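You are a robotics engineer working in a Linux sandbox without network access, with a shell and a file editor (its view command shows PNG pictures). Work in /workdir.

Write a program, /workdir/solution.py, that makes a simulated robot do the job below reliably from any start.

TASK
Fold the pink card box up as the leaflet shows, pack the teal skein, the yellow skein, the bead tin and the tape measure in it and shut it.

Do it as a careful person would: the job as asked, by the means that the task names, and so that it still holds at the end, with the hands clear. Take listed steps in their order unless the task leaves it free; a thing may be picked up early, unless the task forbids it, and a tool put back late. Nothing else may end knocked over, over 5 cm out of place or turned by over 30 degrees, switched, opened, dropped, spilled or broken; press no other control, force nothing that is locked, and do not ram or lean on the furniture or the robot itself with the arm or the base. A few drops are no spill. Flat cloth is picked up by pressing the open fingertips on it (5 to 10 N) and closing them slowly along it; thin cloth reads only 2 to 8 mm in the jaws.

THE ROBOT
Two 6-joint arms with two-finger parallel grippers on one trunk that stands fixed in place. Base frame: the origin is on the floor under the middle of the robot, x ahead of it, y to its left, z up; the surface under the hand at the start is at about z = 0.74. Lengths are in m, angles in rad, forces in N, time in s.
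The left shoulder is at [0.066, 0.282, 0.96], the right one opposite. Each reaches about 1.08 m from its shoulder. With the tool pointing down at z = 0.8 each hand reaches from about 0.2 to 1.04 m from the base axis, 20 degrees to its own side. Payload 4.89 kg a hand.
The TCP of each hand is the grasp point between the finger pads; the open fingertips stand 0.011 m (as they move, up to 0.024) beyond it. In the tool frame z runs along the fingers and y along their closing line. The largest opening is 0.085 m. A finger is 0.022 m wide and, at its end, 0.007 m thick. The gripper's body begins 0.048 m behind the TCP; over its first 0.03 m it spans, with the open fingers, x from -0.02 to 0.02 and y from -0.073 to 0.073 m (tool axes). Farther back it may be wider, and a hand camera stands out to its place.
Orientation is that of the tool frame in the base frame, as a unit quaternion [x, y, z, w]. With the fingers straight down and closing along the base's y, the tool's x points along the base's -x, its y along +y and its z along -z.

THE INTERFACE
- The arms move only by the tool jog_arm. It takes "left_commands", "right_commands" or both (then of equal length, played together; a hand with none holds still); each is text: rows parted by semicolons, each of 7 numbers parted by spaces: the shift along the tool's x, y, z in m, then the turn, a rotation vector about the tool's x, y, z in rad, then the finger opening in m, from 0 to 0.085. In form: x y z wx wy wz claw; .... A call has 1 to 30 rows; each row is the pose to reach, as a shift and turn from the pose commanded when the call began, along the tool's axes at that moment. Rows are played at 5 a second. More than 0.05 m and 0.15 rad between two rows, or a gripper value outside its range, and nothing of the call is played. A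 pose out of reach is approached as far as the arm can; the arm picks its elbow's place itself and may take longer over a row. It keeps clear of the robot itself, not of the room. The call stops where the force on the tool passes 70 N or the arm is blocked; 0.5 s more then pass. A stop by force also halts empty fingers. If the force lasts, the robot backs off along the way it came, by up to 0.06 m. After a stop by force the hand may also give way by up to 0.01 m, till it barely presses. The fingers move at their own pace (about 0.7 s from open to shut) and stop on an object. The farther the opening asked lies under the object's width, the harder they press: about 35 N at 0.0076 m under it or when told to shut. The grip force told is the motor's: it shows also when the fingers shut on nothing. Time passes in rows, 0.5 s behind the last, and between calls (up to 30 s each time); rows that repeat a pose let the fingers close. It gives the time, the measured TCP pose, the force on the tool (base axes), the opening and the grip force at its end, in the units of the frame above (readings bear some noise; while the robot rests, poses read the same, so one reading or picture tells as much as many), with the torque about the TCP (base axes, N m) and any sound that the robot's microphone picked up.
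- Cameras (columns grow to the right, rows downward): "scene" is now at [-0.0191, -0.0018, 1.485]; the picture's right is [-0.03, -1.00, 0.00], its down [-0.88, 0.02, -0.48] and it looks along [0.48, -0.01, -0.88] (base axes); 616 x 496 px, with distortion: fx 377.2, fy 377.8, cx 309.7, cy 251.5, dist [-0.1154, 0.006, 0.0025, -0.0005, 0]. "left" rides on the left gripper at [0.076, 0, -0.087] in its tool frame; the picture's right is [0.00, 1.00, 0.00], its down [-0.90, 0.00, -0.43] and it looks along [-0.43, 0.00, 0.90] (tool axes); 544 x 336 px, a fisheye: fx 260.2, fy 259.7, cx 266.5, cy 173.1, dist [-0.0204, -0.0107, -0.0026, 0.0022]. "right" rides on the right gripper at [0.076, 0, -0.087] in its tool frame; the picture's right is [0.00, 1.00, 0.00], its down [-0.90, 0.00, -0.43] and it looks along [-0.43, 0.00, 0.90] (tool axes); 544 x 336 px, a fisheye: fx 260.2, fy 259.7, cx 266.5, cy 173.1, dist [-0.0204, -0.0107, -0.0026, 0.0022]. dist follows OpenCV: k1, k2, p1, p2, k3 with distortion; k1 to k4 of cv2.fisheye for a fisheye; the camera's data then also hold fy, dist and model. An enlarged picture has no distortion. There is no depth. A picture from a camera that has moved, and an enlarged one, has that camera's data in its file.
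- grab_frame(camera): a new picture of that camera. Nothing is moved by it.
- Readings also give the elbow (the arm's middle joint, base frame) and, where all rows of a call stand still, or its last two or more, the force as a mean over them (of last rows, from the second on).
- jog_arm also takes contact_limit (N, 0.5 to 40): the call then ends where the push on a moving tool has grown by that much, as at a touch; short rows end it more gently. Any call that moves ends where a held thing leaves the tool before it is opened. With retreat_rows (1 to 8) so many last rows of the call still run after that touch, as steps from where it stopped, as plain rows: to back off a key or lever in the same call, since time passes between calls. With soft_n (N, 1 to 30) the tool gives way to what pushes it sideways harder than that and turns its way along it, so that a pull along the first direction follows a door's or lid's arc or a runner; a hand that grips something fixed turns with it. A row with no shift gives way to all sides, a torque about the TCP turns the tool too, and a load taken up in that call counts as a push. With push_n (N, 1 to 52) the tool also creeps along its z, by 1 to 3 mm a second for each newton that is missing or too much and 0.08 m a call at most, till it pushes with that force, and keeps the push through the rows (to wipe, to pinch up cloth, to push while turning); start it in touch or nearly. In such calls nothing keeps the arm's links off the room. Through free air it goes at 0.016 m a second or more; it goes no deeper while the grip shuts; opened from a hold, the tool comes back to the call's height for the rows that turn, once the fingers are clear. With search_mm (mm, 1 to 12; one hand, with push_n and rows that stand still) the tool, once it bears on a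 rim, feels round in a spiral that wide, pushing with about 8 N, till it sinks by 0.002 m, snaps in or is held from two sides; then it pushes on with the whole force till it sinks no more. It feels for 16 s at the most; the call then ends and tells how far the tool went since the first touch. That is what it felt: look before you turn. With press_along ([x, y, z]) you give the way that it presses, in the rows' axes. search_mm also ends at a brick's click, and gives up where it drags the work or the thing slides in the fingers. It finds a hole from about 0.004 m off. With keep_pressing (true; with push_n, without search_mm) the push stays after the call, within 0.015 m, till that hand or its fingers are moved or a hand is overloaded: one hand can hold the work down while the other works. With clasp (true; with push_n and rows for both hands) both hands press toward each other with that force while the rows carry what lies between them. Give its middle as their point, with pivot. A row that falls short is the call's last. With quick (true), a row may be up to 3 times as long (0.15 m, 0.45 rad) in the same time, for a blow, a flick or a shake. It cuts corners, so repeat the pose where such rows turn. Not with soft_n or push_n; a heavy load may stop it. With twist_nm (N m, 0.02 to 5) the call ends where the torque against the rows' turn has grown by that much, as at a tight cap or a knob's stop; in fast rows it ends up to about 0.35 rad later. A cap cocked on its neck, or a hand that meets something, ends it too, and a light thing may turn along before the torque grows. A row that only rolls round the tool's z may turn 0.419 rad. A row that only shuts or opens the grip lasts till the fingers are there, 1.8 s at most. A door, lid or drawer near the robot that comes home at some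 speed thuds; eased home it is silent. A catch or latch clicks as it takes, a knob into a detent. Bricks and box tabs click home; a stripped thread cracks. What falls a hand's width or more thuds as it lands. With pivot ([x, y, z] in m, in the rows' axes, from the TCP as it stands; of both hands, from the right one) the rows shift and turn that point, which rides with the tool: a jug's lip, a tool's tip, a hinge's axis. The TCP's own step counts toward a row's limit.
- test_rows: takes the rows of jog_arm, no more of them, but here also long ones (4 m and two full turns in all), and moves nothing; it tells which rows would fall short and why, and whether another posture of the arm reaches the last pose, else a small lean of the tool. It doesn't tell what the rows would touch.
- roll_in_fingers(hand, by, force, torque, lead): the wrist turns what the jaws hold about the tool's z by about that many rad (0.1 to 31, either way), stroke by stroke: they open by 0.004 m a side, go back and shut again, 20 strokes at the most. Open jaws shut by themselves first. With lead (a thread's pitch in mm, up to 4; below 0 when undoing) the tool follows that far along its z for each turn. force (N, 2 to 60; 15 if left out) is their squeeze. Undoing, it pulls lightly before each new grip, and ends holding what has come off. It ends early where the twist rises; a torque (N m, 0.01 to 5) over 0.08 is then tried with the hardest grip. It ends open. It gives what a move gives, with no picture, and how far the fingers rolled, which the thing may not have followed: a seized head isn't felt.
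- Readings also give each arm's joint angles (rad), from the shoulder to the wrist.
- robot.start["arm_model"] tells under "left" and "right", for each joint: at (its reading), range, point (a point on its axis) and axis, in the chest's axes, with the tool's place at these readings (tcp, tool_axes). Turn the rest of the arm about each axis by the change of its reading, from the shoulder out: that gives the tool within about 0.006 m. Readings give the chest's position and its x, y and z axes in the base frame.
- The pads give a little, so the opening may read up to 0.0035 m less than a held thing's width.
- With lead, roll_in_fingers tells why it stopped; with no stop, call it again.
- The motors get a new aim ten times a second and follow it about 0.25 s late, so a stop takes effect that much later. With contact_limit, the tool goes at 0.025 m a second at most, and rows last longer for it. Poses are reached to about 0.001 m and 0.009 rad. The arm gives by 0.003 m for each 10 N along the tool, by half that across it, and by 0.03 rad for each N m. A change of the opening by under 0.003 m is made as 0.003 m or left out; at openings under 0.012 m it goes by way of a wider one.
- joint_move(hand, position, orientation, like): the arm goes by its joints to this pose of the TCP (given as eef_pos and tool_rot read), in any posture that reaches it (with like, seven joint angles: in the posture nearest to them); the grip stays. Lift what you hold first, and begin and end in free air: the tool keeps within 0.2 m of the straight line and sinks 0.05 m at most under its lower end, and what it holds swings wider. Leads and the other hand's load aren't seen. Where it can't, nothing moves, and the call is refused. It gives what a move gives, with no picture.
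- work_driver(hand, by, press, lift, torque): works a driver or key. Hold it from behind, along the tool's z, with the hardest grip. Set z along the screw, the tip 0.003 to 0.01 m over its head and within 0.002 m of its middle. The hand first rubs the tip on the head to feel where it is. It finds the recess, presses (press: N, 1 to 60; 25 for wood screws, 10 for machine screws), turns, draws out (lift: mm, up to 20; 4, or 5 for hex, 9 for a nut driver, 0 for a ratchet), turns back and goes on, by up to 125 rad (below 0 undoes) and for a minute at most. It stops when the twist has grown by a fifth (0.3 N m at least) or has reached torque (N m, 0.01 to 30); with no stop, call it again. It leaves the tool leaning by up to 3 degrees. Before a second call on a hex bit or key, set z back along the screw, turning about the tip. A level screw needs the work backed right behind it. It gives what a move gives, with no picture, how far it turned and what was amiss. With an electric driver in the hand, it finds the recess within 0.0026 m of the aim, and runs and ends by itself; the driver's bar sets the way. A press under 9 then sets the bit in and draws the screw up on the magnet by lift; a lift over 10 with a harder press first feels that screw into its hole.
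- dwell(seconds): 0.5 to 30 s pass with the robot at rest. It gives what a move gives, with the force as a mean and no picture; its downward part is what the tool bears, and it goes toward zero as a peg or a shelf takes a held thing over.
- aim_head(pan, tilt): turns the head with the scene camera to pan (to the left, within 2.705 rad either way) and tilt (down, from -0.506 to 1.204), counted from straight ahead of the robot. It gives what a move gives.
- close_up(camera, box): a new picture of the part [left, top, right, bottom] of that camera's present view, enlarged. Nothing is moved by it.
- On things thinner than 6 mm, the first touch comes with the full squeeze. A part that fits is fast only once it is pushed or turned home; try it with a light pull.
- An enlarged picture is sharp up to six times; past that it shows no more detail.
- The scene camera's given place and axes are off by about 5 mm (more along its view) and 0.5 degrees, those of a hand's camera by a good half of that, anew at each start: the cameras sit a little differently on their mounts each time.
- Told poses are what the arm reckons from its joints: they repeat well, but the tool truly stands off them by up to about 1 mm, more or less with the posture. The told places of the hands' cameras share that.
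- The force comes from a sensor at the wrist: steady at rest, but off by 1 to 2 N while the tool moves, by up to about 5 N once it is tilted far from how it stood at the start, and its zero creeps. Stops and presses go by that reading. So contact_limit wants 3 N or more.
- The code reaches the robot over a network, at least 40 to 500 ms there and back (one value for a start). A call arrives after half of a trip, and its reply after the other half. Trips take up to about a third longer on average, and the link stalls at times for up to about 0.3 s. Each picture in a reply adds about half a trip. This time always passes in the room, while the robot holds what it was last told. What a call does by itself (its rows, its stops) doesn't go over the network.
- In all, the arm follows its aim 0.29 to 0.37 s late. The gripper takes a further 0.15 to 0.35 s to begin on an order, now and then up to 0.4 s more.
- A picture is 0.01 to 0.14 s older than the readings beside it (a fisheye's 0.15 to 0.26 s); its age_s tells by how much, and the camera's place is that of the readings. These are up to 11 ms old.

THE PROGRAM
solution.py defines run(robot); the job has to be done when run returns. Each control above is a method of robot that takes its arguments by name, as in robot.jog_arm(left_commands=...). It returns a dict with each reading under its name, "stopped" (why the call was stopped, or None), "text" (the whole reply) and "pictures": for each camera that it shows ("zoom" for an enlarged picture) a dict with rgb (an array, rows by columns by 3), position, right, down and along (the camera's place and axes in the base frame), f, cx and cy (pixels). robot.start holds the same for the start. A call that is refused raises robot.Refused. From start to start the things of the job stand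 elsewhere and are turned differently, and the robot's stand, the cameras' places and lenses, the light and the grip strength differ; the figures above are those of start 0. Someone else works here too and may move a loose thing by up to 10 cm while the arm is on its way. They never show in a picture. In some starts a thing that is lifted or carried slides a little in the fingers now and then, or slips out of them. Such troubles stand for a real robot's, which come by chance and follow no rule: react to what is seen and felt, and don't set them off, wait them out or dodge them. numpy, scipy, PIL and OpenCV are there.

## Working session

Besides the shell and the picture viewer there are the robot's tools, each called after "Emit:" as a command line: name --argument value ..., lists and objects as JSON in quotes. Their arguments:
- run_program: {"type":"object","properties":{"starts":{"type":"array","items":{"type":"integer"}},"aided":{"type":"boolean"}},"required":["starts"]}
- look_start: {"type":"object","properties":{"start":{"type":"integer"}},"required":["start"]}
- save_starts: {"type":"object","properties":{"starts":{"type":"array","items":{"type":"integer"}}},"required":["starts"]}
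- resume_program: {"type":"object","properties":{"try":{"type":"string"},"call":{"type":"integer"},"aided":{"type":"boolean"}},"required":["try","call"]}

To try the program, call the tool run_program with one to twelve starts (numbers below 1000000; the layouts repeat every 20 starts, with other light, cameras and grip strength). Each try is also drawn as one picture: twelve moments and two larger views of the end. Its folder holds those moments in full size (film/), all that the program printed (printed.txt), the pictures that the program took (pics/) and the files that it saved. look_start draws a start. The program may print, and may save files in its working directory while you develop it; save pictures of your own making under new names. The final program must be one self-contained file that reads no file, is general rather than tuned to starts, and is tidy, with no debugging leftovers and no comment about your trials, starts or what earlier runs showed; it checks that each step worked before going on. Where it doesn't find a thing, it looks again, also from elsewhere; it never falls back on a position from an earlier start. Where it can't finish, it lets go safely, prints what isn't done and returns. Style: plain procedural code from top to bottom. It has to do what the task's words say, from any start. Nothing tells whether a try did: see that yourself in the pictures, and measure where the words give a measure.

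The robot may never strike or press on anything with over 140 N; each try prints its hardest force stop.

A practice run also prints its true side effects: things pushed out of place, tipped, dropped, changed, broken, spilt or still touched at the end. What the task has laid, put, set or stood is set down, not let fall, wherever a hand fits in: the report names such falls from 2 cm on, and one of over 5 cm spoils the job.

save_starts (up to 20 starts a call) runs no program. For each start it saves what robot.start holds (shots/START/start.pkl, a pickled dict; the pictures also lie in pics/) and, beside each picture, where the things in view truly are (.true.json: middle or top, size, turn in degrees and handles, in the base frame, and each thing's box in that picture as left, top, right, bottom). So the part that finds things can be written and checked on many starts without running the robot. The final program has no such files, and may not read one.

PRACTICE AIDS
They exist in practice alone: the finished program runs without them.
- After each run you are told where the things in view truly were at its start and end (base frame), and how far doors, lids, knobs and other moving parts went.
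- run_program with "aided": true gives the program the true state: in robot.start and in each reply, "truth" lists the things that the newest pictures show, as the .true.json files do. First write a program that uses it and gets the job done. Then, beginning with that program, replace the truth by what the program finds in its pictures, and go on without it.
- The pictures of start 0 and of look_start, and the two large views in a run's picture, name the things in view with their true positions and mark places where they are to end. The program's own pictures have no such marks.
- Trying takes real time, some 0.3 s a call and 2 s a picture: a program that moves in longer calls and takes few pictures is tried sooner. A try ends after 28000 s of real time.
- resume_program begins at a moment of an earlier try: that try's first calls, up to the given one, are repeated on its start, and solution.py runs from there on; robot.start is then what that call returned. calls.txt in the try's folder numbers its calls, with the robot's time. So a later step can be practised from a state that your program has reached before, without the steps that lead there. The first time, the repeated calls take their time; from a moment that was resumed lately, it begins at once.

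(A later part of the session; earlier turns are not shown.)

Emit:
run_program --starts '[44,47,49,51,52,54,56,57,58,59]'

```text
start 44: the program ran to its end; ended at 804 s after 361 calls; force stops 0; side effects: none; picture: runs/046_start44/film.png
truly, at the start (base frame, m): pink card box middle [0.493, -0.094, 0.741], turned -114.0 degrees; skein middle [0.607, 0.145, 0.757], turned 56.0 degrees; pink card box inside top [0.495, -0.094, 0.743], turned -114.0 degrees; skein middle [0.545, 0.196, 0.757], turned 47.0 degrees; bead tin middle [0.471, -0.449, 0.756], turned 158.0 degrees; tape measure middle [0.51, -0.376, 0.754], turned 180.0 degrees; skein board middle [0.576, 0.171, 0.743], turned 51.0 degrees; pink card box left side middle [0.536, 0.003, 0.741], turned to -0.0 degrees (shut 90.0, open 0.0); notions board middle [0.492, -0.413, 0.743], turned 150.0 degrees; pink card box left front ear middle [0.456, 0.038, 0.741], turned to -0.0 degrees (shut 90.0, open 0.0); pink card box left back ear middle [0.614, -0.032, 0.741], turned to 0.0 degrees (shut 90.0, open 0.0); pink card box right lid wing middle [0.609, -0.249, 0.741], turned to 0.0 degrees (shut 90.0, open 0.0); pink card box front wall middle [0.415, -0.059, 0.741], turned to -0.0 degrees (shut 90.0, open 0.0); pink card box left lid wing middle [0.686, -0.076, 0.741], turned to 0.0 degrees (shut 90.0, open 0.0); pink card box wall top middle [0.39, -0.048, 0.741], turned to -0.0 degrees (shut 90.0, open 0.0); pink card box back wall middle [0.571, -0.129, 0.741], turned to -0.0 degrees (shut 90.0, open 0.0)
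truly, at the end (base frame, m): pink card box middle [0.511, -0.11, 0.741], turned -90.0 degrees; skein middle [0.519, -0.163, 0.754], turned 3.0 degrees; pink card box inside top [0.513, -0.11, 0.743], turned -90.0 degrees; skein middle [0.52, -0.057, 0.754], turned -3.0 degrees; bead tin middle [0.545, -0.11, 0.753], turned 180.0 degrees; tape measure middle [0.489, -0.112, 0.751], turned -135.0 degrees; pink card box right lid wing middle [0.515, -0.186, 0.772], turned to 93.3 degrees (shut 90.0, open 0.0); pink card box right side middle [0.51, -0.191, 0.766], turned to 89.5 degrees (shut 90.0, open 0.0); pink card box right front ear middle [0.452, -0.162, 0.766], turned to 89.6 degrees (shut 90.0, open 0.0); pink card box wall top middle [0.453, -0.109, 0.79], turned to 79.1 degrees (shut 90.0, open 0.0); pink card box lid middle [0.518, -0.11, 0.789], turned to 92.9 degrees (shut 90.0, open 0.0); pink card box right back ear middle [0.569, -0.165, 0.766], turned to 89.4 degrees (shut 90.0, open 0.0); notions board middle [0.492, -0.413, 0.743], turned 150.0 degrees; pink card box lid flap middle [0.461, -0.109, 0.769], turned to 86.7 degrees (shut 90.0, open 0.0); pink card box inner wall middle [0.456, -0.109, 0.767], turned to 99.9 degrees (shut 90.0, open 0.0); pink card box front wall middle [0.449, -0.109, 0.766], turned to 89.5 degrees (shut 90.0, open 0.0)
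truly, parts that move: pink card box left side turns from 90 (shut) to 0 (open) degrees: -0 at the start, -0 to 136.3 on the way, 89.6 at the end; pink card box left front ear turns from 90 (shut) to 0 (open) degrees: -0 at the start, -4.2 to 139 on the way, 89.6 at the end; pink card box left back ear turns from 90 (shut) to 0 (open) degrees: 0 at the start, -4.2 to 141.1 on the way, 89.4 at the end; pink card box right lid wing turns from 90 (shut) to 0 (open) degrees: 0 at the start, 0 to 160.5 on the way, 93.3 at the end; pink card box front wall turns from 90 (shut) to 0 (open) degrees: -0 at the start, -0 to 91.5 on the way, 89.5 at the end; pink card box left lid wing turns from 90 (shut) to 0 (open) degrees: 0 at the start, 0 to 169.6 on the way, 99.7 at the end; pink card box wall top turns from 90 (shut) to 0 (open) degrees: -0 at the start, -0.1 to 84.3 on the way, 79.1 at the end; pink card box back wall turns from 90 (shut) to 0 (open) degrees: -0 at the start, -0.6 to 90.5 on the way, 87.4 at the end
[0]0     25 survey (492.5 -93.2 -113.9) z 739.9 edge 300
[1]25 [2]44 [3]75 [4]95 [5]115 [6]134 [7]152     170 ['heard: click, click']
[8]176 [9]208 [10]226 [11]244 [12]262 [13]280 [14]298 [15]316 [16]334

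start 47: the program ran to its end; ended at 905 s after 371 calls; force stops 0; side effects: none; picture: runs/046_start47/film.png
truly, at the start (base frame, m): pink card box middle [0.604, 0.063, 0.741], turned -132.0 degrees; skein middle [0.507, 0.352, 0.757], turned 133.0 degrees; pink card box inside top [0.605, 0.062, 0.743], turned -132.0 degrees; skein middle [0.444, 0.302, 0.757], turned 124.0 degrees; bead tin middle [0.541, -0.301, 0.756], turned 130.0 degrees; tape measure middle [0.61, -0.256, 0.754], turned 152.0 degrees; notions board middle [0.576, -0.279, 0.743], turned 122.0 degrees; pink card box right lid wing middle [0.666, -0.12, 0.741], turned to 0.0 degrees (shut 90.0, open 0.0); pink card box right back ear middle [0.596, -0.072, 0.741], turned to 0.0 degrees (shut 90.0, open 0.0); pink card box right side middle [0.533, -0.015, 0.741], turned to -0.0 degrees (shut 90.0, open 0.0); skein board middle [0.476, 0.327, 0.743], turned 128.0 degrees; pink card box left front ear middle [0.61, 0.2, 0.741], turned to -0.0 degrees (shut 90.0, open 0.0); pink card box lid middle [0.727, -0.048, 0.741], turned to -0.0 degrees (shut 90.0, open 0.0); pink card box back wall middle [0.668, 0.006, 0.741], turned to -0.0 degrees (shut 90.0, open 0.0); pink card box lid flap middle [0.784, -0.099, 0.741], turned to 0.0 degrees (shut 90.0, open 0.0); pink card box inner wall middle [0.5, 0.157, 0.741], turned to 0.0 degrees (shut 90.0, open 0.0)
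truly, at the end (base frame, m): pink card box middle [0.48, 0.003, 0.741], turned -91.0 degrees; skein middle [0.489, -0.051, 0.754], turned -176.0 degrees; pink card box inside top [0.482, 0.003, 0.743], turned -91.0 degrees; skein middle [0.489, 0.057, 0.754], turned 177.0 degrees; bead tin middle [0.515, 0.003, 0.753], turned 129.0 degrees; tape measure middle [0.458, 0.006, 0.751], turned 135.0 degrees; skein board middle [0.476, 0.327, 0.743], turned 128.0 degrees; notions board middle [0.576, -0.279, 0.743], turned 122.0 degrees; pink card box left lid wing middle [0.485, 0.079, 0.772], turned to 94.2 degrees (shut 90.0, open 0.0); pink card box left side middle [0.481, 0.085, 0.766], turned to 89.4 degrees (shut 90.0, open 0.0); pink card box right lid wing middle [0.484, -0.073, 0.772], turned to 93.4 degrees (shut 90.0, open 0.0); pink card box right side middle [0.48, -0.078, 0.766], turned to 89.4 degrees (shut 90.0, open 0.0); pink card box left front ear middle [0.422, 0.056, 0.766], turned to 89.6 degrees (shut 90.0, open 0.0); pink card box left back ear middle [0.539, 0.058, 0.766], turned to 89.4 degrees (shut 90.0, open 0.0); pink card box right front ear middle [0.421, -0.049, 0.766], turned to 89.6 degrees (shut 90.0, open 0.0); pink card box right back ear middle [0.538, -0.052, 0.766], turned to 89.4 degrees (shut 90.0, open 0.0)
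truly, parts that move: pink card box right lid wing turns from 90 (shut) to 0 (open) degrees: 0 at the start, 0 to 160.3 on the way, 93.4 at the end; pink card box right back ear turns from 90 (shut) to 0 (open) degrees: 0 at the start, -1.3 to 140.6 on the way, 89.4 at the end; pink card box right side turns from 90 (shut) to 0 (open) degrees: -0 at the start, -0 to 134.9 on the way, 89.4 at the end; pink card box left front ear turns from 90 (shut) to 0 (open) degrees: -0 at the start, -1.8 to 139 on the way, 89.6 at the end; pink card box lid turns from 90 (shut) to 0 (open) degrees: -0 at the start, -0 to 92.3 on the way, 92.3 at the end; pink card box back wall turns from 90 (shut) to 0 (open) degrees: -0 at the start, -0.7 to 90.5 on the way, 87.3 at the end; pink card box lid flap turns from 90 (shut) to 0 (open) degrees: 0 at the start, 0 to 113.6 on the way, 87.3 at the end; pink card box inner wall turns from 90 (shut) to 0 (open) degrees: 0 at the start, 0 to 140.5 on the way, 99.5 at the end
[0]0     25 survey (603.9 64.1 -132.1) z 739.8 edge 350
[1]25 [2]43 [3]74 [4]94 [5]114 [6]133 [7]151     170 ['heard: click, click']
[8]176 [9]206 [10]224 [11]242 [12]260 [13]278 [14]296 While packing the bead tin: a finger came down on something beside the bead tin
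[15]326 [16]344

start 49: the program ran to its end; ended at 845 s after 384 calls; force stops 1, the hardest at 70 N; side effects: none; picture: runs/046_start49/film.png
truly, at the start (base frame, m): pink card box middle [0.433, 0.076, 0.741], turned -101.0 degrees; skein middle [0.379, 0.289, 0.757], turned 31.0 degrees; pink card box inside top [0.434, 0.075, 0.743], turned -101.0 degrees; skein middle [0.344, 0.361, 0.757], turned 22.0 degrees; bead tin middle [0.428, -0.171, 0.756], turned -58.0 degrees; tape measure middle [0.353, -0.207, 0.754], turned -36.0 degrees; pink card box right lid wing middle [0.58, -0.05, 0.741], turned to 0.0 degrees (shut 90.0, open 0.0); pink card box right back ear middle [0.496, -0.044, 0.741], turned to 0.0 degrees (shut 90.0, open 0.0); notions board middle [0.389, -0.188, 0.743], turned -66.0 degrees; pink card box right side middle [0.412, -0.028, 0.741], turned to -0.0 degrees (shut 90.0, open 0.0); pink card box lid middle [0.596, 0.044, 0.741], turned to -0.0 degrees (shut 90.0, open 0.0); pink card box back wall middle [0.517, 0.059, 0.741], turned to -0.0 degrees (shut 90.0, open 0.0); pink card box lid flap middle [0.67, 0.029, 0.741], turned to 0.0 degrees (shut 90.0, open 0.0); pink card box right front ear middle [0.327, -0.011, 0.741], turned to -0.0 degrees (shut 90.0, open 0.0); skein board middle [0.362, 0.325, 0.743], turned 26.0 degrees; pink card box left back ear middle [0.537, 0.163, 0.741], turned to 0.0 degrees (shut 90.0, open 0.0)
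truly, at the end (base frame, m): pink card box middle [0.403, 0.006, 0.741], turned -90.0 degrees; skein middle [0.413, -0.045, 0.754], turned 3.0 degrees; pink card box inside top [0.405, 0.006, 0.743], turned -90.0 degrees; skein middle [0.412, 0.058, 0.754], turned -3.0 degrees; bead tin middle [0.437, 0.006, 0.753], turned -75.0 degrees; skein board middle [0.362, 0.325, 0.743], turned 26.0 degrees; notions board middle [0.39, -0.188, 0.743], turned -66.0 degrees; pink card box left lid wing middle [0.408, 0.082, 0.772], turned to 93.1 degrees (shut 90.0, open 0.0); pink card box left side middle [0.403, 0.088, 0.766], turned to 89.4 degrees (shut 90.0, open 0.0); pink card box right lid wing middle [0.407, -0.069, 0.772], turned to 94.1 degrees (shut 90.0, open 0.0); pink card box right side middle [0.403, -0.075, 0.766], turned to 89.4 degrees (shut 90.0, open 0.0); pink card box left back ear middle [0.462, 0.061, 0.766], turned to 89.4 degrees (shut 90.0, open 0.0); pink card box right back ear middle [0.461, -0.048, 0.766], turned to 89.4 degrees (shut 90.0, open 0.0); pink card box left front ear middle [0.345, 0.059, 0.766], turned to 89.6 degrees (shut 90.0, open 0.0); pink card box lid middle [0.41, 0.006, 0.79], turned to 92.5 degrees (shut 90.0, open 0.0); pink card box right front ear middle [0.345, -0.046, 0.766], turned to 89.6 degrees (shut 90.0, open 0.0)
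truly, parts that move: pink card box right lid wing turns from 90 (shut) to 0 (open) degrees: 0 at the start, 0 to 162.2 on the way, 94.1 at the end; pink card box right back ear turns from 90 (shut) to 0 (open) degrees: 0 at the start, -3.6 to 140.6 on the way, 89.4 at the end; pink card box right side turns from 90 (shut) to 0 (open) degrees: -0 at the start, -0 to 136.2 on the way, 89.4 at the end; pink card box lid turns from 90 (shut) to 0 (open) degrees: -0 at the start, -0 to 92.5 on the way, 92.5 at the end; pink card box back wall turns from 90 (shut) to 0 (open) degrees: -0 at the start, -0.6 to 90.5 on the way, 87.4 at the end; pink card box lid flap turns from 90 (shut) to 0 (open) degrees: 0 at the start, 0 to 110.1 on the way, 87.1 at the end; pink card box right front ear turns from 90 (shut) to 0 (open) degrees: -0 at the start, -3.6 to 138.9 on the way, 89.6 at the end; pink card box left back ear turns from 90 (shut) to 0 (open) degrees: 0 at the start, -3.8 to 140.3 on the way, 89.4 at the end
[0]0     25 survey (432.5 76.0 -101.1) z 739.7 edge 255
[1]25 [2]45 [3]76 [4]96 [5]116 [6]135 [7]153 While locking the front wall: stopped in row 5 (left hand): the force on the tool passed its limit at 70 N (the readings are from after the stop); the commanded pose is now the measured one
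    195 ['heard: click, click']
[8]201 [9]231 [10]249 [11]267 [12]285 [13]303 [14]321 [15]339 [16]357

start 51: the program ran to its end; ended at 945 s after 367 calls; force stops 1, the hardest at 70 N; side effects: none; picture: runs/046_start51/film.png
truly, at the start (base frame, m): pink card box middle [0.572, -0.121, 0.741], turned -113.0 degrees; skein middle [0.598, 0.177, 0.757], turned 78.0 degrees; pink card box inside top [0.574, -0.122, 0.743], turned -113.0 degrees; skein middle [0.522, 0.2, 0.757], turned 69.0 degrees; bead tin middle [0.548, -0.431, 0.756], turned 103.0 degrees; tape measure middle [0.63, -0.421, 0.754], turned 125.0 degrees; notions board middle [0.59, -0.427, 0.743], turned 95.0 degrees; pink card box right lid wing middle [0.69, -0.275, 0.741], turned to 0.0 degrees (shut 90.0, open 0.0); pink card box right back ear middle [0.609, -0.252, 0.741], turned to 0.0 degrees (shut 90.0, open 0.0); pink card box left front ear middle [0.534, 0.01, 0.741], turned to -0.0 degrees (shut 90.0, open 0.0); pink card box left side middle [0.614, -0.024, 0.741], turned to -0.0 degrees (shut 90.0, open 0.0); skein board middle [0.56, 0.189, 0.743], turned 73.0 degrees; pink card box right side middle [0.53, -0.218, 0.741], turned to -0.0 degrees (shut 90.0, open 0.0); pink card box lid middle [0.725, -0.187, 0.741], turned to -0.0 degrees (shut 90.0, open 0.0); pink card box front wall middle [0.493, -0.087, 0.741], turned to -0.0 degrees (shut 90.0, open 0.0); pink card box wall top middle [0.468, -0.076, 0.741], turned to -0.0 degrees (shut 90.0, open 0.0)
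truly, at the end (base frame, m): pink card box middle [0.501, -0.026, 0.741], turned -91.0 degrees; skein middle [0.512, -0.079, 0.754], turned 4.0 degrees; pink card box inside top [0.503, -0.026, 0.743], turned -91.0 degrees; skein middle [0.512, 0.027, 0.754], turned -6.0 degrees; bead tin middle [0.535, -0.026, 0.753], turned 118.0 degrees; tape measure middle [0.48, -0.024, 0.751], turned 134.0 degrees; pink card box right lid wing middle [0.505, -0.101, 0.772], turned to 93.8 degrees (shut 90.0, open 0.0); skein board middle [0.56, 0.189, 0.743], turned 73.0 degrees; pink card box right side middle [0.5, -0.107, 0.766], turned to 89.6 degrees (shut 90.0, open 0.0); pink card box right front ear middle [0.442, -0.077, 0.766], turned to 89.6 degrees (shut 90.0, open 0.0); notions board middle [0.59, -0.427, 0.743], turned 95.0 degrees; pink card box right back ear middle [0.559, -0.081, 0.766], turned to 89.4 degrees (shut 90.0, open 0.0); pink card box left lid wing middle [0.507, 0.05, 0.772], turned to 95.1 degrees (shut 90.0, open 0.0); pink card box left side middle [0.502, 0.056, 0.766], turned to 89.6 degrees (shut 90.0, open 0.0); pink card box wall top middle [0.443, -0.025, 0.79], turned to 83.3 degrees (shut 90.0, open 0.0); pink card box lid middle [0.508, -0.026, 0.789], turned to 93.0 degrees (shut 90.0, open 0.0)
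truly, parts that move: pink card box right lid wing turns from 90 (shut) to 0 (open) degrees: 0 at the start, 0 to 160.6 on the way, 93.8 at the end; pink card box right back ear turns from 90 (shut) to 0 (open) degrees: 0 at the start, 0 to 140.5 on the way, 89.4 at the end; pink card box left front ear turns from 90 (shut) to 0 (open) degrees: -0 at the start, -2.6 to 141.1 on the way, 89.6 at the end; pink card box left side turns from 90 (shut) to 0 (open) degrees: -0 at the start, -0 to 135.7 on the way, 89.6 at the end; pink card box right side turns from 90 (shut) to 0 (open) degrees: -0 at the start, -0 to 134.1 on the way, 89.6 at the end; pink card box lid turns from 90 (shut) to 0 (open) degrees: -0 at the start, -0.5 to 93.2 on the way, 93 at the end; pink card box front wall turns from 90 (shut) to 0 (open) degrees: -0 at the start, -0 to 91 on the way, 89.4 at the end; pink card box wall top turns from 90 (shut) to 0 (open) degrees: -0 at the start, -0.2 to 84.9 on the way, 83.3 at the end
[0]0     25 survey (571.9 -121.0 -113.4) z 739.7 edge 350
[1]25 [2]43 [3]74 [4]94 [5]114 [6]133 [7]151     171 ['heard: click, click']
[8]177 While creasing the left wing: the right hand did not reach its place
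[9]213 [10]231 [11]249 [12]267 [13]286 [14]304 [15]322 [16]340

start 52: the program ran to its end; ended at 831 s after 349 calls; force stops 0; side effects: none; picture: runs/046_start52/film.png
truly, at the start (base frame, m): pink card box middle [0.355, 0.087, 0.741], turned -74.0 degrees; skein middle [0.462, 0.352, 0.757], turned 88.0 degrees; pink card box inside top [0.356, 0.088, 0.743], turned -74.0 degrees; skein middle [0.383, 0.362, 0.757], turned 79.0 degrees; bead tin middle [0.524, -0.2, 0.756], turned -75.0 degrees; tape measure middle [0.442, -0.213, 0.754], turned -53.0 degrees; notions board middle [0.482, -0.205, 0.743], turned -83.0 degrees; pink card box right back ear middle [0.465, 0.009, 0.741], turned to 0.0 degrees (shut 90.0, open 0.0); skein board middle [0.423, 0.357, 0.743], turned 83.0 degrees; pink card box right lid wing middle [0.543, 0.042, 0.741], turned to 0.0 degrees (shut 90.0, open 0.0); pink card box left lid wing middle [0.492, 0.224, 0.741], turned to 0.0 degrees (shut 90.0, open 0.0); pink card box right side middle [0.383, -0.015, 0.741], turned to -0.0 degrees (shut 90.0, open 0.0); pink card box lid flap middle [0.588, 0.152, 0.741], turned to 0.0 degrees (shut 90.0, open 0.0); box leaflet middle [0.835, 0.108, 0.873], turned -79.0 degrees; pink card box right front ear middle [0.299, -0.038, 0.741], turned to -0.0 degrees (shut 90.0, open 0.0); pink card box back wall middle [0.437, 0.11, 0.741], turned to -0.0 degrees (shut 90.0, open 0.0)
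truly, at the end (base frame, m): pink card box middle [0.423, 0.046, 0.741], turned -89.0 degrees; skein middle [0.434, -0.006, 0.754], turned 4.0 degrees; pink card box inside top [0.424, 0.046, 0.743], turned -89.0 degrees; skein middle [0.432, 0.098, 0.754], turned -3.0 degrees; bead tin middle [0.457, 0.046, 0.753], turned -87.0 degrees; notions board middle [0.482, -0.205, 0.743], turned -83.0 degrees; skein board middle [0.423, 0.357, 0.743], turned 83.0 degrees; pink card box left lid wing middle [0.424, 0.121, 0.77], turned to 94.8 degrees (shut 90.0, open 0.0); pink card box left side middle [0.421, 0.128, 0.766], turned to 89.4 degrees (shut 90.0, open 0.0); pink card box left back ear middle [0.48, 0.102, 0.766], turned to 89.6 degrees (shut 90.0, open 0.0); pink card box lid middle [0.428, 0.046, 0.787], turned to 92.3 degrees (shut 90.0, open 0.0); pink card box wall top middle [0.364, 0.045, 0.79], turned to 78.5 degrees (shut 90.0, open 0.0); pink card box back wall middle [0.484, 0.047, 0.766], turned to 90.0 degrees (shut 90.0, open 0.0); pink card box right side middle [0.424, -0.036, 0.766], turned to 89.4 degrees (shut 90.0, open 0.0); pink card box right lid wing middle [0.427, -0.03, 0.77], turned to 94.3 degrees (shut 90.0, open 0.0); pink card box inner wall middle [0.368, 0.045, 0.767], turned to 100.5 degrees (shut 90.0, open 0.0)
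truly, parts that move: pink card box right back ear turns from 90 (shut) to 0 (open) degrees: 0 at the start, -3.7 to 141.6 on the way, 89.6 at the end; pink card box right lid wing turns from 90 (shut) to 0 (open) degrees: 0 at the start, 0 to 161.9 on the way, 94.3 at the end; pink card box left lid wing turns from 90 (shut) to 0 (open) degrees: 0 at the start, 0 to 162.7 on the way, 94.8 at the end; pink card box right side turns from 90 (shut) to 0 (open) degrees: -0 at the start, -0 to 136.3 on the way, 89.4 at the end; pink card box lid flap turns from 90 (shut) to 0 (open) degrees: 0 at the start, 0 to 107.7 on the way, 87.9 at the end; pink card box right front ear turns from 90 (shut) to 0 (open) degrees: -0 at the start, -3.7 to 140.9 on the way, 89.6 at the end; pink card box back wall turns from 90 (shut) to 0 (open) degrees: -0 at the start, -0.7 to 90.5 on the way, 90 at the end; pink card box left back ear turns from 90 (shut) to 0 (open) degrees: 0 at the start, -3.4 to 139.6 on the way, 89.6 at the end
[0]0     25 survey (353.5 86.8 -74.4) z 739.2 edge 200
[1]25 [2]44 [3]75 [4]95 [5]115 [6]134 [7]152     171 ['heard: click, click']
[8]177 [9]195 [10]213 [11]231 [12]249 [13]268 [14]286 [15]304 [16]322

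start 54: the program ran to its end; ended at 814 s after 360 calls; force stops 0; side effects: none; picture: runs/046_start54/film.png
truly, at the start (base frame, m): pink card box middle [0.527, 0.11, 0.741], turned 128.0 degrees; skein middle [0.386, 0.384, 0.757], turned -110.0 degrees; pink card box inside top [0.526, 0.109, 0.743], turned 128.0 degrees; skein middle [0.458, 0.35, 0.757], turned -119.0 degrees; bead tin middle [0.421, -0.273, 0.756], turned 105.0 degrees; tape measure middle [0.502, -0.261, 0.754], turned 127.0 degrees; pink card box right front ear middle [0.531, 0.247, 0.741], turned to -0.0 degrees (shut 90.0, open 0.0); skein board middle [0.422, 0.367, 0.743], turned -115.0 degrees; pink card box right side middle [0.462, 0.193, 0.741], turned to -0.0 degrees (shut 90.0, open 0.0); pink card box inner wall middle [0.637, 0.196, 0.741], turned to 0.0 degrees (shut 90.0, open 0.0); pink card box wall top middle [0.616, 0.18, 0.741], turned to -0.0 degrees (shut 90.0, open 0.0); pink card box front wall middle [0.594, 0.163, 0.741], turned to -0.0 degrees (shut 90.0, open 0.0); notions board middle [0.462, -0.268, 0.743], turned 97.0 degrees; pink card box left back ear middle [0.525, -0.026, 0.741], turned to 0.0 degrees (shut 90.0, open 0.0); pink card box right back ear middle [0.395, 0.14, 0.741], turned to 0.0 degrees (shut 90.0, open 0.0); pink card box left lid wing middle [0.452, -0.069, 0.741], turned to 0.0 degrees (shut 90.0, open 0.0)
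truly, at the end (base frame, m): pink card box middle [0.433, -0.001, 0.741], turned -89.0 degrees; skein middle [0.443, -0.053, 0.754], turned -178.0 degrees; pink card box inside top [0.435, -0.001, 0.743], turned -89.0 degrees; skein middle [0.441, 0.052, 0.754], turned 179.0 degrees; bead tin middle [0.467, 0.0, 0.753], turned 104.0 degrees; tape measure middle [0.412, 0.001, 0.751], turned 137.0 degrees; notions board middle [0.462, -0.268, 0.743], turned 97.0 degrees; skein board middle [0.422, 0.367, 0.743], turned -115.0 degrees; pink card box right lid wing middle [0.438, -0.077, 0.772], turned to 94.1 degrees (shut 90.0, open 0.0); pink card box left lid wing middle [0.436, 0.075, 0.772], turned to 93.8 degrees (shut 90.0, open 0.0); pink card box right side middle [0.434, -0.083, 0.766], turned to 89.5 degrees (shut 90.0, open 0.0); pink card box left side middle [0.432, 0.081, 0.766], turned to 89.5 degrees (shut 90.0, open 0.0); pink card box left back ear middle [0.491, 0.055, 0.766], turned to 89.4 degrees (shut 90.0, open 0.0); pink card box right back ear middle [0.492, -0.055, 0.766], turned to 89.4 degrees (shut 90.0, open 0.0); pink card box right front ear middle [0.375, -0.054, 0.766], turned to 89.6 degrees (shut 90.0, open 0.0); pink card box left front ear middle [0.374, 0.051, 0.766], turned to 89.6 degrees (shut 90.0, open 0.0)
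truly, parts that move: pink card box right front ear turns from 90 (shut) to 0 (open) degrees: -0 at the start, -3.7 to 139 on the way, 89.6 at the end; pink card box right side turns from 90 (shut) to 0 (open) degrees: -0 at the start, -0 to 136.3 on the way, 89.5 at the end; pink card box inner wall turns from 90 (shut) to 0 (open) degrees: 0 at the start, 0 to 139.4 on the way, 95.1 at the end; pink card box wall top turns from 90 (shut) to 0 (open) degrees: -0 at the start, -0 to 85.5 on the way, 84 at the end; pink card box front wall turns from 90 (shut) to 0 (open) degrees: -0 at the start, -0 to 91.2 on the way, 89.4 at the end; pink card box left back ear turns from 90 (shut) to 0 (open) degrees: 0 at the start, -2.6 to 140.5 on the way, 89.4 at the end; pink card box right back ear turns from 90 (shut) to 0 (open) degrees: 0 at the start, -3.6 to 139.2 on the way, 89.4 at the end; pink card box left lid wing turns from 90 (shut) to 0 (open) degrees: 0 at the start, 0 to 161.9 on the way, 93.8 at the end
[0]0     25 survey (526.4 110.4 128.2) z 739.7 edge 250
[1]25 [2]43 [3]75 [4]95 [5]115 [6]133 [7]151     170 ['heard: click, click']
[8]176 [9]206 [10]224 [11]242 [12]260 [13]279 [14]297 [15]315 [16]333

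start 56: the program ran to its end; ended at 852 s after 376 calls; force stops 0; side effects: none; picture: runs/046_start56/film.png
truly, at the start (base frame, m): pink card box middle [0.465, -0.08, 0.741], turned -20.0 degrees; skein middle [0.416, 0.299, 0.757], turned 171.0 degrees; pink card box inside top [0.466, -0.078, 0.743], turned -20.0 degrees; skein middle [0.397, 0.221, 0.757], turned 162.0 degrees; bead tin middle [0.481, -0.402, 0.756], turned -61.0 degrees; tape measure middle [0.405, -0.433, 0.754], turned -39.0 degrees; pink card box lid flap middle [0.546, 0.148, 0.741], turned to 0.0 degrees (shut 90.0, open 0.0); pink card box lid middle [0.521, 0.077, 0.741], turned to -0.0 degrees (shut 90.0, open 0.0); pink card box left lid wing middle [0.433, 0.111, 0.741], turned to 0.0 degrees (shut 90.0, open 0.0); pink card box right lid wing middle [0.611, 0.048, 0.741], turned to 0.0 degrees (shut 90.0, open 0.0); pink card box back wall middle [0.494, 0.001, 0.741], turned to -0.0 degrees (shut 90.0, open 0.0); skein board middle [0.406, 0.26, 0.743], turned 166.0 degrees; pink card box left back ear middle [0.394, 0.036, 0.741], turned to 0.0 degrees (shut 90.0, open 0.0); pink card box right back ear middle [0.593, -0.035, 0.741], turned to 0.0 degrees (shut 90.0, open 0.0); box leaflet middle [0.802, -0.153, 0.873], turned -87.0 degrees; notions board middle [0.442, -0.417, 0.743], turned -69.0 degrees
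truly, at the end (base frame, m): pink card box middle [0.397, 0.001, 0.741], turned -90.0 degrees; skein middle [0.407, -0.051, 0.754], turned -177.0 degrees; pink card box inside top [0.399, 0.001, 0.743], turned -90.0 degrees; skein middle [0.407, 0.054, 0.754], turned 175.0 degrees; bead tin middle [0.43, 0.001, 0.753], turned -47.0 degrees; tape measure middle [0.38, 0.0, 0.751], turned -45.0 degrees; skein board middle [0.406, 0.26, 0.743], turned 166.0 degrees; notions board middle [0.442, -0.417, 0.743], turned -69.0 degrees; pink card box left lid wing middle [0.402, 0.077, 0.773], turned to 93.7 degrees (shut 90.0, open 0.0); pink card box right lid wing middle [0.401, -0.075, 0.773], turned to 92.2 degrees (shut 90.0, open 0.0); pink card box left side middle [0.398, 0.083, 0.766], turned to 89.4 degrees (shut 90.0, open 0.0); pink card box right side middle [0.397, -0.08, 0.766], turned to 89.4 degrees (shut 90.0, open 0.0); pink card box left back ear middle [0.456, 0.056, 0.766], turned to 89.4 degrees (shut 90.0, open 0.0); pink card box right back ear middle [0.455, -0.054, 0.766], turned to 89.4 degrees (shut 90.0, open 0.0); pink card box lid middle [0.404, 0.001, 0.79], turned to 92.0 degrees (shut 90.0, open 0.0); pink card box left front ear middle [0.339, 0.054, 0.766], turned to 89.6 degrees (shut 90.0, open 0.0)
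truly, parts that move: pink card box lid flap turns from 90 (shut) to 0 (open) degrees: 0 at the start, 0 to 110.7 on the way, 87.6 at the end; pink card box lid turns from 90 (shut) to 0 (open) degrees: -0 at the start, -0.2 to 92 on the way, 92 at the end; pink card box left lid wing turns from 90 (shut) to 0 (open) degrees: 0 at the start, 0 to 161.2 on the way, 93.7 at the end; pink card box right lid wing turns from 90 (shut) to 0 (open) degrees: 0 at the start, 0 to 159.4 on the way, 92.2 at the end; pink card box back wall turns from 90 (shut) to 0 (open) degrees: -0 at the start, -0.7 to 90.5 on the way, 87.3 at the end; pink card box left back ear turns from 90 (shut) to 0 (open) degrees: 0 at the start, -3.6 to 139 on the way, 89.4 at the end; pink card box right back ear turns from 90 (shut) to 0 (open) degrees: 0 at the start, -3.5 to 140.6 on the way, 89.4 at the end; pink card box inner wall turns from 90 (shut) to 0 (open) degrees: 0 at the start, 0 to 140.8 on the way, 99.4 at the end
[0]0     25 survey (465.8 -80.3 -19.6) z 739.7 edge 200
[1]25 [2]45 [3]78 [4]98 [5]118 [6]137 [7]155     174 ['heard: click, click']
[8]180 [9]210 [10]228 [11]246 [12]276 [13]295 [14]313 [15]331 [16]349

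start 57: the program ran to its end; ended at 832 s after 376 calls; force stops 0; side effects: none; picture: runs/046_start57/film.png
truly, at the start (base frame, m): pink card box middle [0.363, -0.061, 0.741], turned -125.0 degrees; skein middle [0.444, 0.257, 0.757], turned 63.0 degrees; pink card box inside top [0.364, -0.062, 0.743], turned -125.0 degrees; skein middle [0.377, 0.3, 0.757], turned 54.0 degrees; bead tin middle [0.474, -0.345, 0.756], turned -103.0 degrees; tape measure middle [0.396, -0.318, 0.754], turned -81.0 degrees; box leaflet middle [0.792, -0.082, 0.873], turned -89.0 degrees; pink card box lid flap middle [0.561, -0.2, 0.741], turned to 0.0 degrees (shut 90.0, open 0.0); pink card box lid middle [0.499, -0.156, 0.741], turned to -0.0 degrees (shut 90.0, open 0.0); notions board middle [0.434, -0.33, 0.743], turned -111.0 degrees; pink card box right lid wing middle [0.447, -0.235, 0.741], turned to 0.0 degrees (shut 90.0, open 0.0); skein board middle [0.41, 0.278, 0.743], turned 58.0 degrees; pink card box left side middle [0.423, 0.026, 0.741], turned to -0.0 degrees (shut 90.0, open 0.0); pink card box left lid wing middle [0.555, -0.081, 0.741], turned to 0.0 degrees (shut 90.0, open 0.0); pink card box left back ear middle [0.493, -0.024, 0.741], turned to 0.0 degrees (shut 90.0, open 0.0); pink card box left front ear middle [0.352, 0.076, 0.741], turned to -0.0 degrees (shut 90.0, open 0.0)
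truly, at the end (base frame, m): pink card box middle [0.398, 0.002, 0.741], turned -89.0 degrees; skein middle [0.407, -0.051, 0.754], turned 2.0 degrees; pink card box inside top [0.4, 0.002, 0.743], turned -89.0 degrees; skein middle [0.407, 0.055, 0.754], turned -2.0 degrees; bead tin middle [0.431, 0.002, 0.753], turned -102.0 degrees; tape measure middle [0.381, 0.0, 0.751], turned -46.0 degrees; notions board middle [0.434, -0.33, 0.743], turned -111.0 degrees; skein board middle [0.41, 0.278, 0.743], turned 58.0 degrees; pink card box left side middle [0.397, 0.084, 0.766], turned to 89.6 degrees (shut 90.0, open 0.0); pink card box left lid wing middle [0.401, 0.078, 0.769], turned to 94.2 degrees (shut 90.0, open 0.0); pink card box right side middle [0.399, -0.079, 0.766], turned to 89.6 degrees (shut 90.0, open 0.0); pink card box right lid wing middle [0.403, -0.074, 0.769], turned to 93.0 degrees (shut 90.0, open 0.0); pink card box left back ear middle [0.456, 0.058, 0.766], turned to 89.6 degrees (shut 90.0, open 0.0); pink card box right back ear middle [0.457, -0.052, 0.766], turned to 89.6 degrees (shut 90.0, open 0.0); pink card box right front ear middle [0.34, -0.051, 0.766], turned to 89.6 degrees (shut 90.0, open 0.0); pink card box left front ear middle [0.339, 0.054, 0.766], turned to 89.6 degrees (shut 90.0, open 0.0)
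truly, parts that move: pink card box lid flap turns from 90 (shut) to 0 (open) degrees: 0 at the start, 0 to 106.6 on the way, 86.9 at the end; pink card box lid turns from 90 (shut) to 0 (open) degrees: -0 at the start, -0 to 93.3 on the way, 93.3 at the end; pink card box right lid wing turns from 90 (shut) to 0 (open) degrees: 0 at the start, 0 to 160.6 on the way, 93 at the end; pink card box left side turns from 90 (shut) to 0 (open) degrees: -0 at the start, -0 to 136 on the way, 89.6 at the end; pink card box left lid wing turns from 90 (shut) to 0 (open) degrees: 0 at the start, 0 to 162 on the way, 94.2 at the end; pink card box left back ear turns from 90 (shut) to 0 (open) degrees: 0 at the start, -3.2 to 139.9 on the way, 89.6 at the end; pink card box left front ear turns from 90 (shut) to 0 (open) degrees: -0 at the start, -3.2 to 137.7 on the way, 89.6 at the end; pink card box right back ear turns from 90 (shut) to 0 (open) degrees: 0 at the start, -4.2 to 138.7 on the way, 89.6 at the end
[0]0     25 survey (362.3 -60.2 -125.1) z 739.3 edge 200
[1]25 [2]44 [3]75 [4]95 [5]115 [6]134 [7]152     172 ['heard: click, click']
[8]178 [9]208 [10]226 [11]244 [12]274 [13]292 [14]310 [15]331 [16]349

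start 58: the program ran to its end; ended at 891 s after 360 calls; force stops 0; side effects: none; picture: runs/046_start58/film.png
truly, at the start (base frame, m): pink card box middle [0.459, 0.089, 0.741], turned -114.0 degrees; skein middle [0.441, 0.375, 0.757], turned -117.0 degrees; pink card box inside top [0.46, 0.088, 0.743], turned -114.0 degrees; skein middle [0.508, 0.333, 0.757], turned -126.0 degrees; bead tin middle [0.49, -0.224, 0.756], turned -110.0 degrees; tape measure middle [0.415, -0.187, 0.754], turned -88.0 degrees; pink card box right lid wing middle [0.574, -0.067, 0.741], turned to 0.0 degrees (shut 90.0, open 0.0); pink card box right back ear middle [0.493, -0.042, 0.741], turned to 0.0 degrees (shut 90.0, open 0.0); skein board middle [0.474, 0.354, 0.743], turned -122.0 degrees; notions board middle [0.453, -0.204, 0.743], turned -118.0 degrees; pink card box lid middle [0.61, 0.021, 0.741], turned to -0.0 degrees (shut 90.0, open 0.0); pink card box lid flap middle [0.68, -0.01, 0.741], turned to 0.0 degrees (shut 90.0, open 0.0); pink card box back wall middle [0.537, 0.054, 0.741], turned to -0.0 degrees (shut 90.0, open 0.0); pink card box right side middle [0.415, -0.008, 0.741], turned to -0.0 degrees (shut 90.0, open 0.0); pink card box left lid wing middle [0.651, 0.106, 0.741], turned to 0.0 degrees (shut 90.0, open 0.0); pink card box right front ear middle [0.336, 0.028, 0.741], turned to -0.0 degrees (shut 90.0, open 0.0)
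truly, at the end (base frame, m): pink card box middle [0.43, 0.005, 0.741], turned -91.0 degrees; skein middle [0.438, -0.048, 0.754], turned 180.0 degrees; pink card box inside top [0.432, 0.005, 0.743], turned -91.0 degrees; skein middle [0.441, 0.057, 0.754], turned 179.0 degrees; skein board middle [0.474, 0.354, 0.743], turned -122.0 degrees; notions board middle [0.453, -0.204, 0.743], turned -118.0 degrees; pink card box left lid wing middle [0.436, 0.08, 0.772], turned to 94.8 degrees (shut 90.0, open 0.0); pink card box left side middle [0.432, 0.087, 0.766], turned to 89.5 degrees (shut 90.0, open 0.0); pink card box right lid wing middle [0.433, -0.071, 0.772], turned to 93.6 degrees (shut 90.0, open 0.0); pink card box right side middle [0.428, -0.077, 0.766], turned to 89.5 degrees (shut 90.0, open 0.0); pink card box left back ear middle [0.49, 0.058, 0.766], turned to 89.4 degrees (shut 90.0, open 0.0); pink card box right back ear middle [0.487, -0.051, 0.766], turned to 89.4 degrees (shut 90.0, open 0.0); pink card box left front ear middle [0.373, 0.059, 0.766], turned to 89.6 degrees (shut 90.0, open 0.0); pink card box lid middle [0.437, 0.005, 0.789], turned to 93.0 degrees (shut 90.0, open 0.0); pink card box right front ear middle [0.37, -0.046, 0.766], turned to 89.6 degrees (shut 90.0, open 0.0); pink card box wall top middle [0.372, 0.006, 0.79], turned to 82.0 degrees (shut 90.0, open 0.0)
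truly, parts that move: pink card box right lid wing turns from 90 (shut) to 0 (open) degrees: 0 at the start, 0 to 160.5 on the way, 93.6 at the end; pink card box right back ear turns from 90 (shut) to 0 (open) degrees: 0 at the start, -2.8 to 140.6 on the way, 89.4 at the end; pink card box lid turns from 90 (shut) to 0 (open) degrees: -0 at the start, -0.1 to 93.1 on the way, 93 at the end; pink card box lid flap turns from 90 (shut) to 0 (open) degrees: 0 at the start, 0 to 110.8 on the way, 86.7 at the end; pink card box back wall turns from 90 (shut) to 0 (open) degrees: -0 at the start, -0.9 to 90.5 on the way, 87.4 at the end; pink card box right side turns from 90 (shut) to 0 (open) degrees: -0 at the start, -0 to 135.8 on the way, 89.5 at the end; pink card box left lid wing turns from 90 (shut) to 0 (open) degrees: 0 at the start, 0 to 162.4 on the way, 94.8 at the end; pink card box right front ear turns from 90 (shut) to 0 (open) degrees: -0 at the start, -2.8 to 140 on the way, 89.6 at the end
[0]0     25 survey (458.8 88.7 -114.3) z 739.5 edge 250
[1]25 [2]43 [3]74 [4]94 [5]113 [6]132 [7]150     170 ['heard: click, click']
[8]176 [9]206 [10]224 [11]242 [12]260 [13]279 [14]297 [15]315 [16]333

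start 59: the program ran to its end; ended at 870 s after 393 calls; force stops 0; side effects: none; picture: runs/046_start59/film.png
truly, at the start (base frame, m): pink card box middle [0.423, 0.029, 0.741], turned -75.0 degrees; skein middle [0.389, 0.285, 0.757], turned 96.0 degrees; pink card box inside top [0.425, 0.03, 0.743], turned -75.0 degrees; skein middle [0.309, 0.284, 0.757], turned 87.0 degrees; bead tin middle [0.415, -0.236, 0.756], turned 25.0 degrees; tape measure middle [0.441, -0.315, 0.754], turned 47.0 degrees; notions board middle [0.427, -0.277, 0.743], turned 17.0 degrees; pink card box right side middle [0.451, -0.073, 0.741], turned to -0.0 degrees (shut 90.0, open 0.0); pink card box left lid wing middle [0.562, 0.164, 0.741], turned to 0.0 degrees (shut 90.0, open 0.0); pink card box right back ear middle [0.533, -0.05, 0.741], turned to 0.0 degrees (shut 90.0, open 0.0); pink card box left back ear middle [0.478, 0.153, 0.741], turned to 0.0 degrees (shut 90.0, open 0.0); pink card box right front ear middle [0.366, -0.095, 0.741], turned to -0.0 degrees (shut 90.0, open 0.0); pink card box right lid wing middle [0.611, -0.018, 0.741], turned to 0.0 degrees (shut 90.0, open 0.0); skein board middle [0.349, 0.284, 0.743], turned 91.0 degrees; pink card box lid middle [0.584, 0.072, 0.741], turned to -0.0 degrees (shut 90.0, open 0.0); pink card box lid flap middle [0.657, 0.092, 0.741], turned to 0.0 degrees (shut 90.0, open 0.0)
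truly, at the end (base frame, m): pink card box middle [0.398, -0.001, 0.741], turned -90.0 degrees; skein middle [0.408, -0.055, 0.754], turned -175.0 degrees; pink card box inside top [0.399, -0.001, 0.743], turned -90.0 degrees; skein middle [0.407, 0.051, 0.754], turned -5.0 degrees; bead tin middle [0.431, -0.002, 0.753], turned 10.0 degrees; tape measure middle [0.38, 0.001, 0.751], turned 46.0 degrees; notions board middle [0.427, -0.277, 0.743], turned 17.0 degrees; skein board middle [0.349, 0.284, 0.743], turned 91.0 degrees; pink card box right lid wing middle [0.401, -0.077, 0.772], turned to 93.5 degrees (shut 90.0, open 0.0); pink card box left lid wing middle [0.402, 0.075, 0.772], turned to 93.8 degrees (shut 90.0, open 0.0); pink card box right side middle [0.397, -0.083, 0.766], turned to 89.4 degrees (shut 90.0, open 0.0); pink card box left side middle [0.398, 0.081, 0.766], turned to 89.4 degrees (shut 90.0, open 0.0); pink card box right back ear middle [0.456, -0.056, 0.766], turned to 89.4 degrees (shut 90.0, open 0.0); pink card box left back ear middle [0.457, 0.053, 0.766], turned to 89.4 degrees (shut 90.0, open 0.0); pink card box lid middle [0.405, -0.001, 0.79], turned to 92.2 degrees (shut 90.0, open 0.0); pink card box right front ear middle [0.339, -0.053, 0.766], turned to 89.6 degrees (shut 90.0, open 0.0)
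truly, parts that move: pink card box right side turns from 90 (shut) to 0 (open) degrees: -0 at the start, -0 to 136.3 on the way, 89.4 at the end; pink card box left lid wing turns from 90 (shut) to 0 (open) degrees: 0 at the start, 0 to 161.6 on the way, 93.8 at the end; pink card box right back ear turns from 90 (shut) to 0 (open) degrees: 0 at the start, -3.8 to 140.2 on the way, 89.4 at the end; pink card box left back ear turns from 90 (shut) to 0 (open) degrees: 0 at the start, -4.1 to 141.3 on the way, 89.4 at the end; pink card box right front ear turns from 90 (shut) to 0 (open) degrees: -0 at the start, -3.8 to 137.9 on the way, 89.6 at the end; pink card box right lid wing turns from 90 (shut) to 0 (open) degrees: 0 at the start, 0 to 161.5 on the way, 93.5 at the end; pink card box lid turns from 90 (shut) to 0 (open) degrees: -0 at the start, -0 to 92.2 on the way, 92.2 at the end; pink card box lid flap turns from 90 (shut) to 0 (open) degrees: 0 at the start, 0 to 111.8 on the way, 87.4 at the end
[0]0     25 survey (423.4 28.7 -74.9) z 739.6 edge 200
[1]25 [2]44 [3]75 [4]95 [5]116 [6]134 [7]152 While locking the front wall: the tabs did not click into their slots
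    192 ['heard: click, click']
[8]198 [9]228 [10]246 [11]264 [12]294 [13]312 [14]330 [15]348 [16]366
```

```bash
cd /workdir; cp -r src dev/src_046; echo 47; dev/tr 046_start47 297 304 150; echo 49; dev/tr 046_start49 157 168 150; echo 59; dev/tr 046_start59 160 165 150; echo 51; dev/tr 046_start51 176 190 170; for d in runs/043_start2[256]; do grep -oE "top 90/[0-9]+" $d/trace.txt | cut -d/ -f2 | tr '\n' ' '; echo; done
```

```text
47
297 park -|- g490  
298 spot scene bead tin ('(540 -300)', '(299 59)', -88)
299 over_thing -|r(299 59 89) F(-0 1 1) w85 g554  
300 spot right bead tin ('(540 -300)', '(299 59)', 81)
301 pick_up -|r(298 58 38) F(0 1 1) w58 g562  
302 pick_up -|r(298 59 25) F(-0 1 1) w58 g564 row 6 (right hand): the force on the tool changed by as muc 
303 let_go l(-290 -18 357) F(0 1 -1) w62|r(298 58 64) F(-0 1 1) w70 g564  
304 park l(-289 -18 357) F(0 1 -1) w62|r(298 58 171) F(-0 1 0) w70 g540  
49
157 look(0) (460 82 -89) front 48 inner 82 ls 75 lfe 81 lbe 80 rs 75 rfe 80 rbe 79
158 approach l(-0 32 13) F(0 0 -0) w0|r(0 -83 55) F(-0 -0 -0) w85 g138  
159 hold_down l(-0 32 7) F(-2 -8 34) w0|r(0 -83 55) F(-0 -0 -0) w85 g140  
160 hold_down l(-0 32 7) F(-0 -0 32) w0|r(0 -83 55) F(0 0 -0) w85 g140  
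161 lock_front_wall l(-0 32 7) F(-0 -0 32) w0|r(0 -33 68) F(1 -3 -1) w85 g98  
162 lock_front_wall l(-0 33 8) F(-0 -0 3) w0|r(0 -43 44) F(0 -1 1) w40 g95 row 22 (right hand): the held thing left the tool; the comm 
163 lock_front_wall l(-0 33 7) F(-0 -0 35) w0|r(-0 -49 25) F(3 8 15) w26 g78  
164 lock_front_wall l(-1 29 83) F(0 -0 -1) w0|r(-0 -52 21) F(0 1 7) w21 g53  
165 lock_front_wall l(-57 -57 66) F(-1 1 -2) w0|r(-0 -52 19) F(0 1 4) w20 g72  
166 lock_front_wall l(-58 -55 59) F(-2 -0 2) w0|r(-0 -52 18) F(0 -0 1) w19 g78 row 7 (right hand): the held thing left the tool; the comma 
167 lock_front_wall l(-58 -54 59) F(-3 -0 3) w0|r(-0 -54 19) F(0 1 1) w19 g79 row 5 (left hand): the force on the tool passed its limit a 
168 let_go l(-78 -55 85) F(-1 0 -2) w12|r(0 -56 54) F(1 0 -0) w31 g95  
59
160 lock_front_wall l(-0 33 7) F(1 -0 29) w0|r(0 -33 67) F(0 -3 0) w85 g98  
161 lock_front_wall l(-0 34 7) F(0 0 29) w0|r(-0 -47 34) F(1 2 12) w46 g80  
162 lock_front_wall l(-0 34 7) F(0 -0 29) w0|r(-0 -48 30) F(0 10 13) w46 g78  
163 lock_front_wall l(-0 34 7) F(1 1 30) w0|r(0 -58 56) F(-0 0 0) w85 g117  
164 let_go l(-2 47 26) F(-0 -0 -0) w12|r(0 -83 80) F(0 0 -0) w85 g155  
165 park l(-2 47 106) F(0 0 -0) w12|r(0 -82 106) F(0 0 -0) w85 g149  
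51
177 look(0) (571 -112 -90)
178 park l(-400 -105 320) F(0 0 0) w51|r(181 -99 329) F(-0 -0 -2) w50 g492  
179 let_go l(-400 -105 358) F(0 -0 0) w63|r(181 -100 366) F(-1 -0 -1) w62 g492  
180 park l(-400 -105 320) F(0 -0 0) w50|r(179 -99 319) F(-0 -0 -1) w49 g489  
181 park l(-401 -106 320) F(0 -0 1) w50|r(178 -100 319) F(-0 -0 -1) w49 g491  
183 look(0) (571 -112 -90)
184 park l(-401 -105 320) F(-0 -0 0) w50|r(178 -100 319) F(-1 -0 -1) w49 g490  
186 approach l(-401 -105 320) F(-0 -0 0) w50|r(81 12 76) F(-0 -0 -1) w36 g460  
188 look(0) (571 -111 -90)
189 approach l(-400 -105 320) F(-0 -0 0) w50|r(81 12 25) F(-0 -0 -1) w36 g469  
190 slide l(-400 -105 320) F(0 -0 0) w50|r(81 12 24) F(0 0 0) w3 g470  
79 79 79 79 79 79 79 79 79 79 79 79 82 82 82 82 82 82 82 
80 80 80 80 80 80 80 80 80 80 82 82 82 82 82 82 82 
80 80 80 80 80 80 80 80 80 80 80 80 80 80 80 80 80 
```

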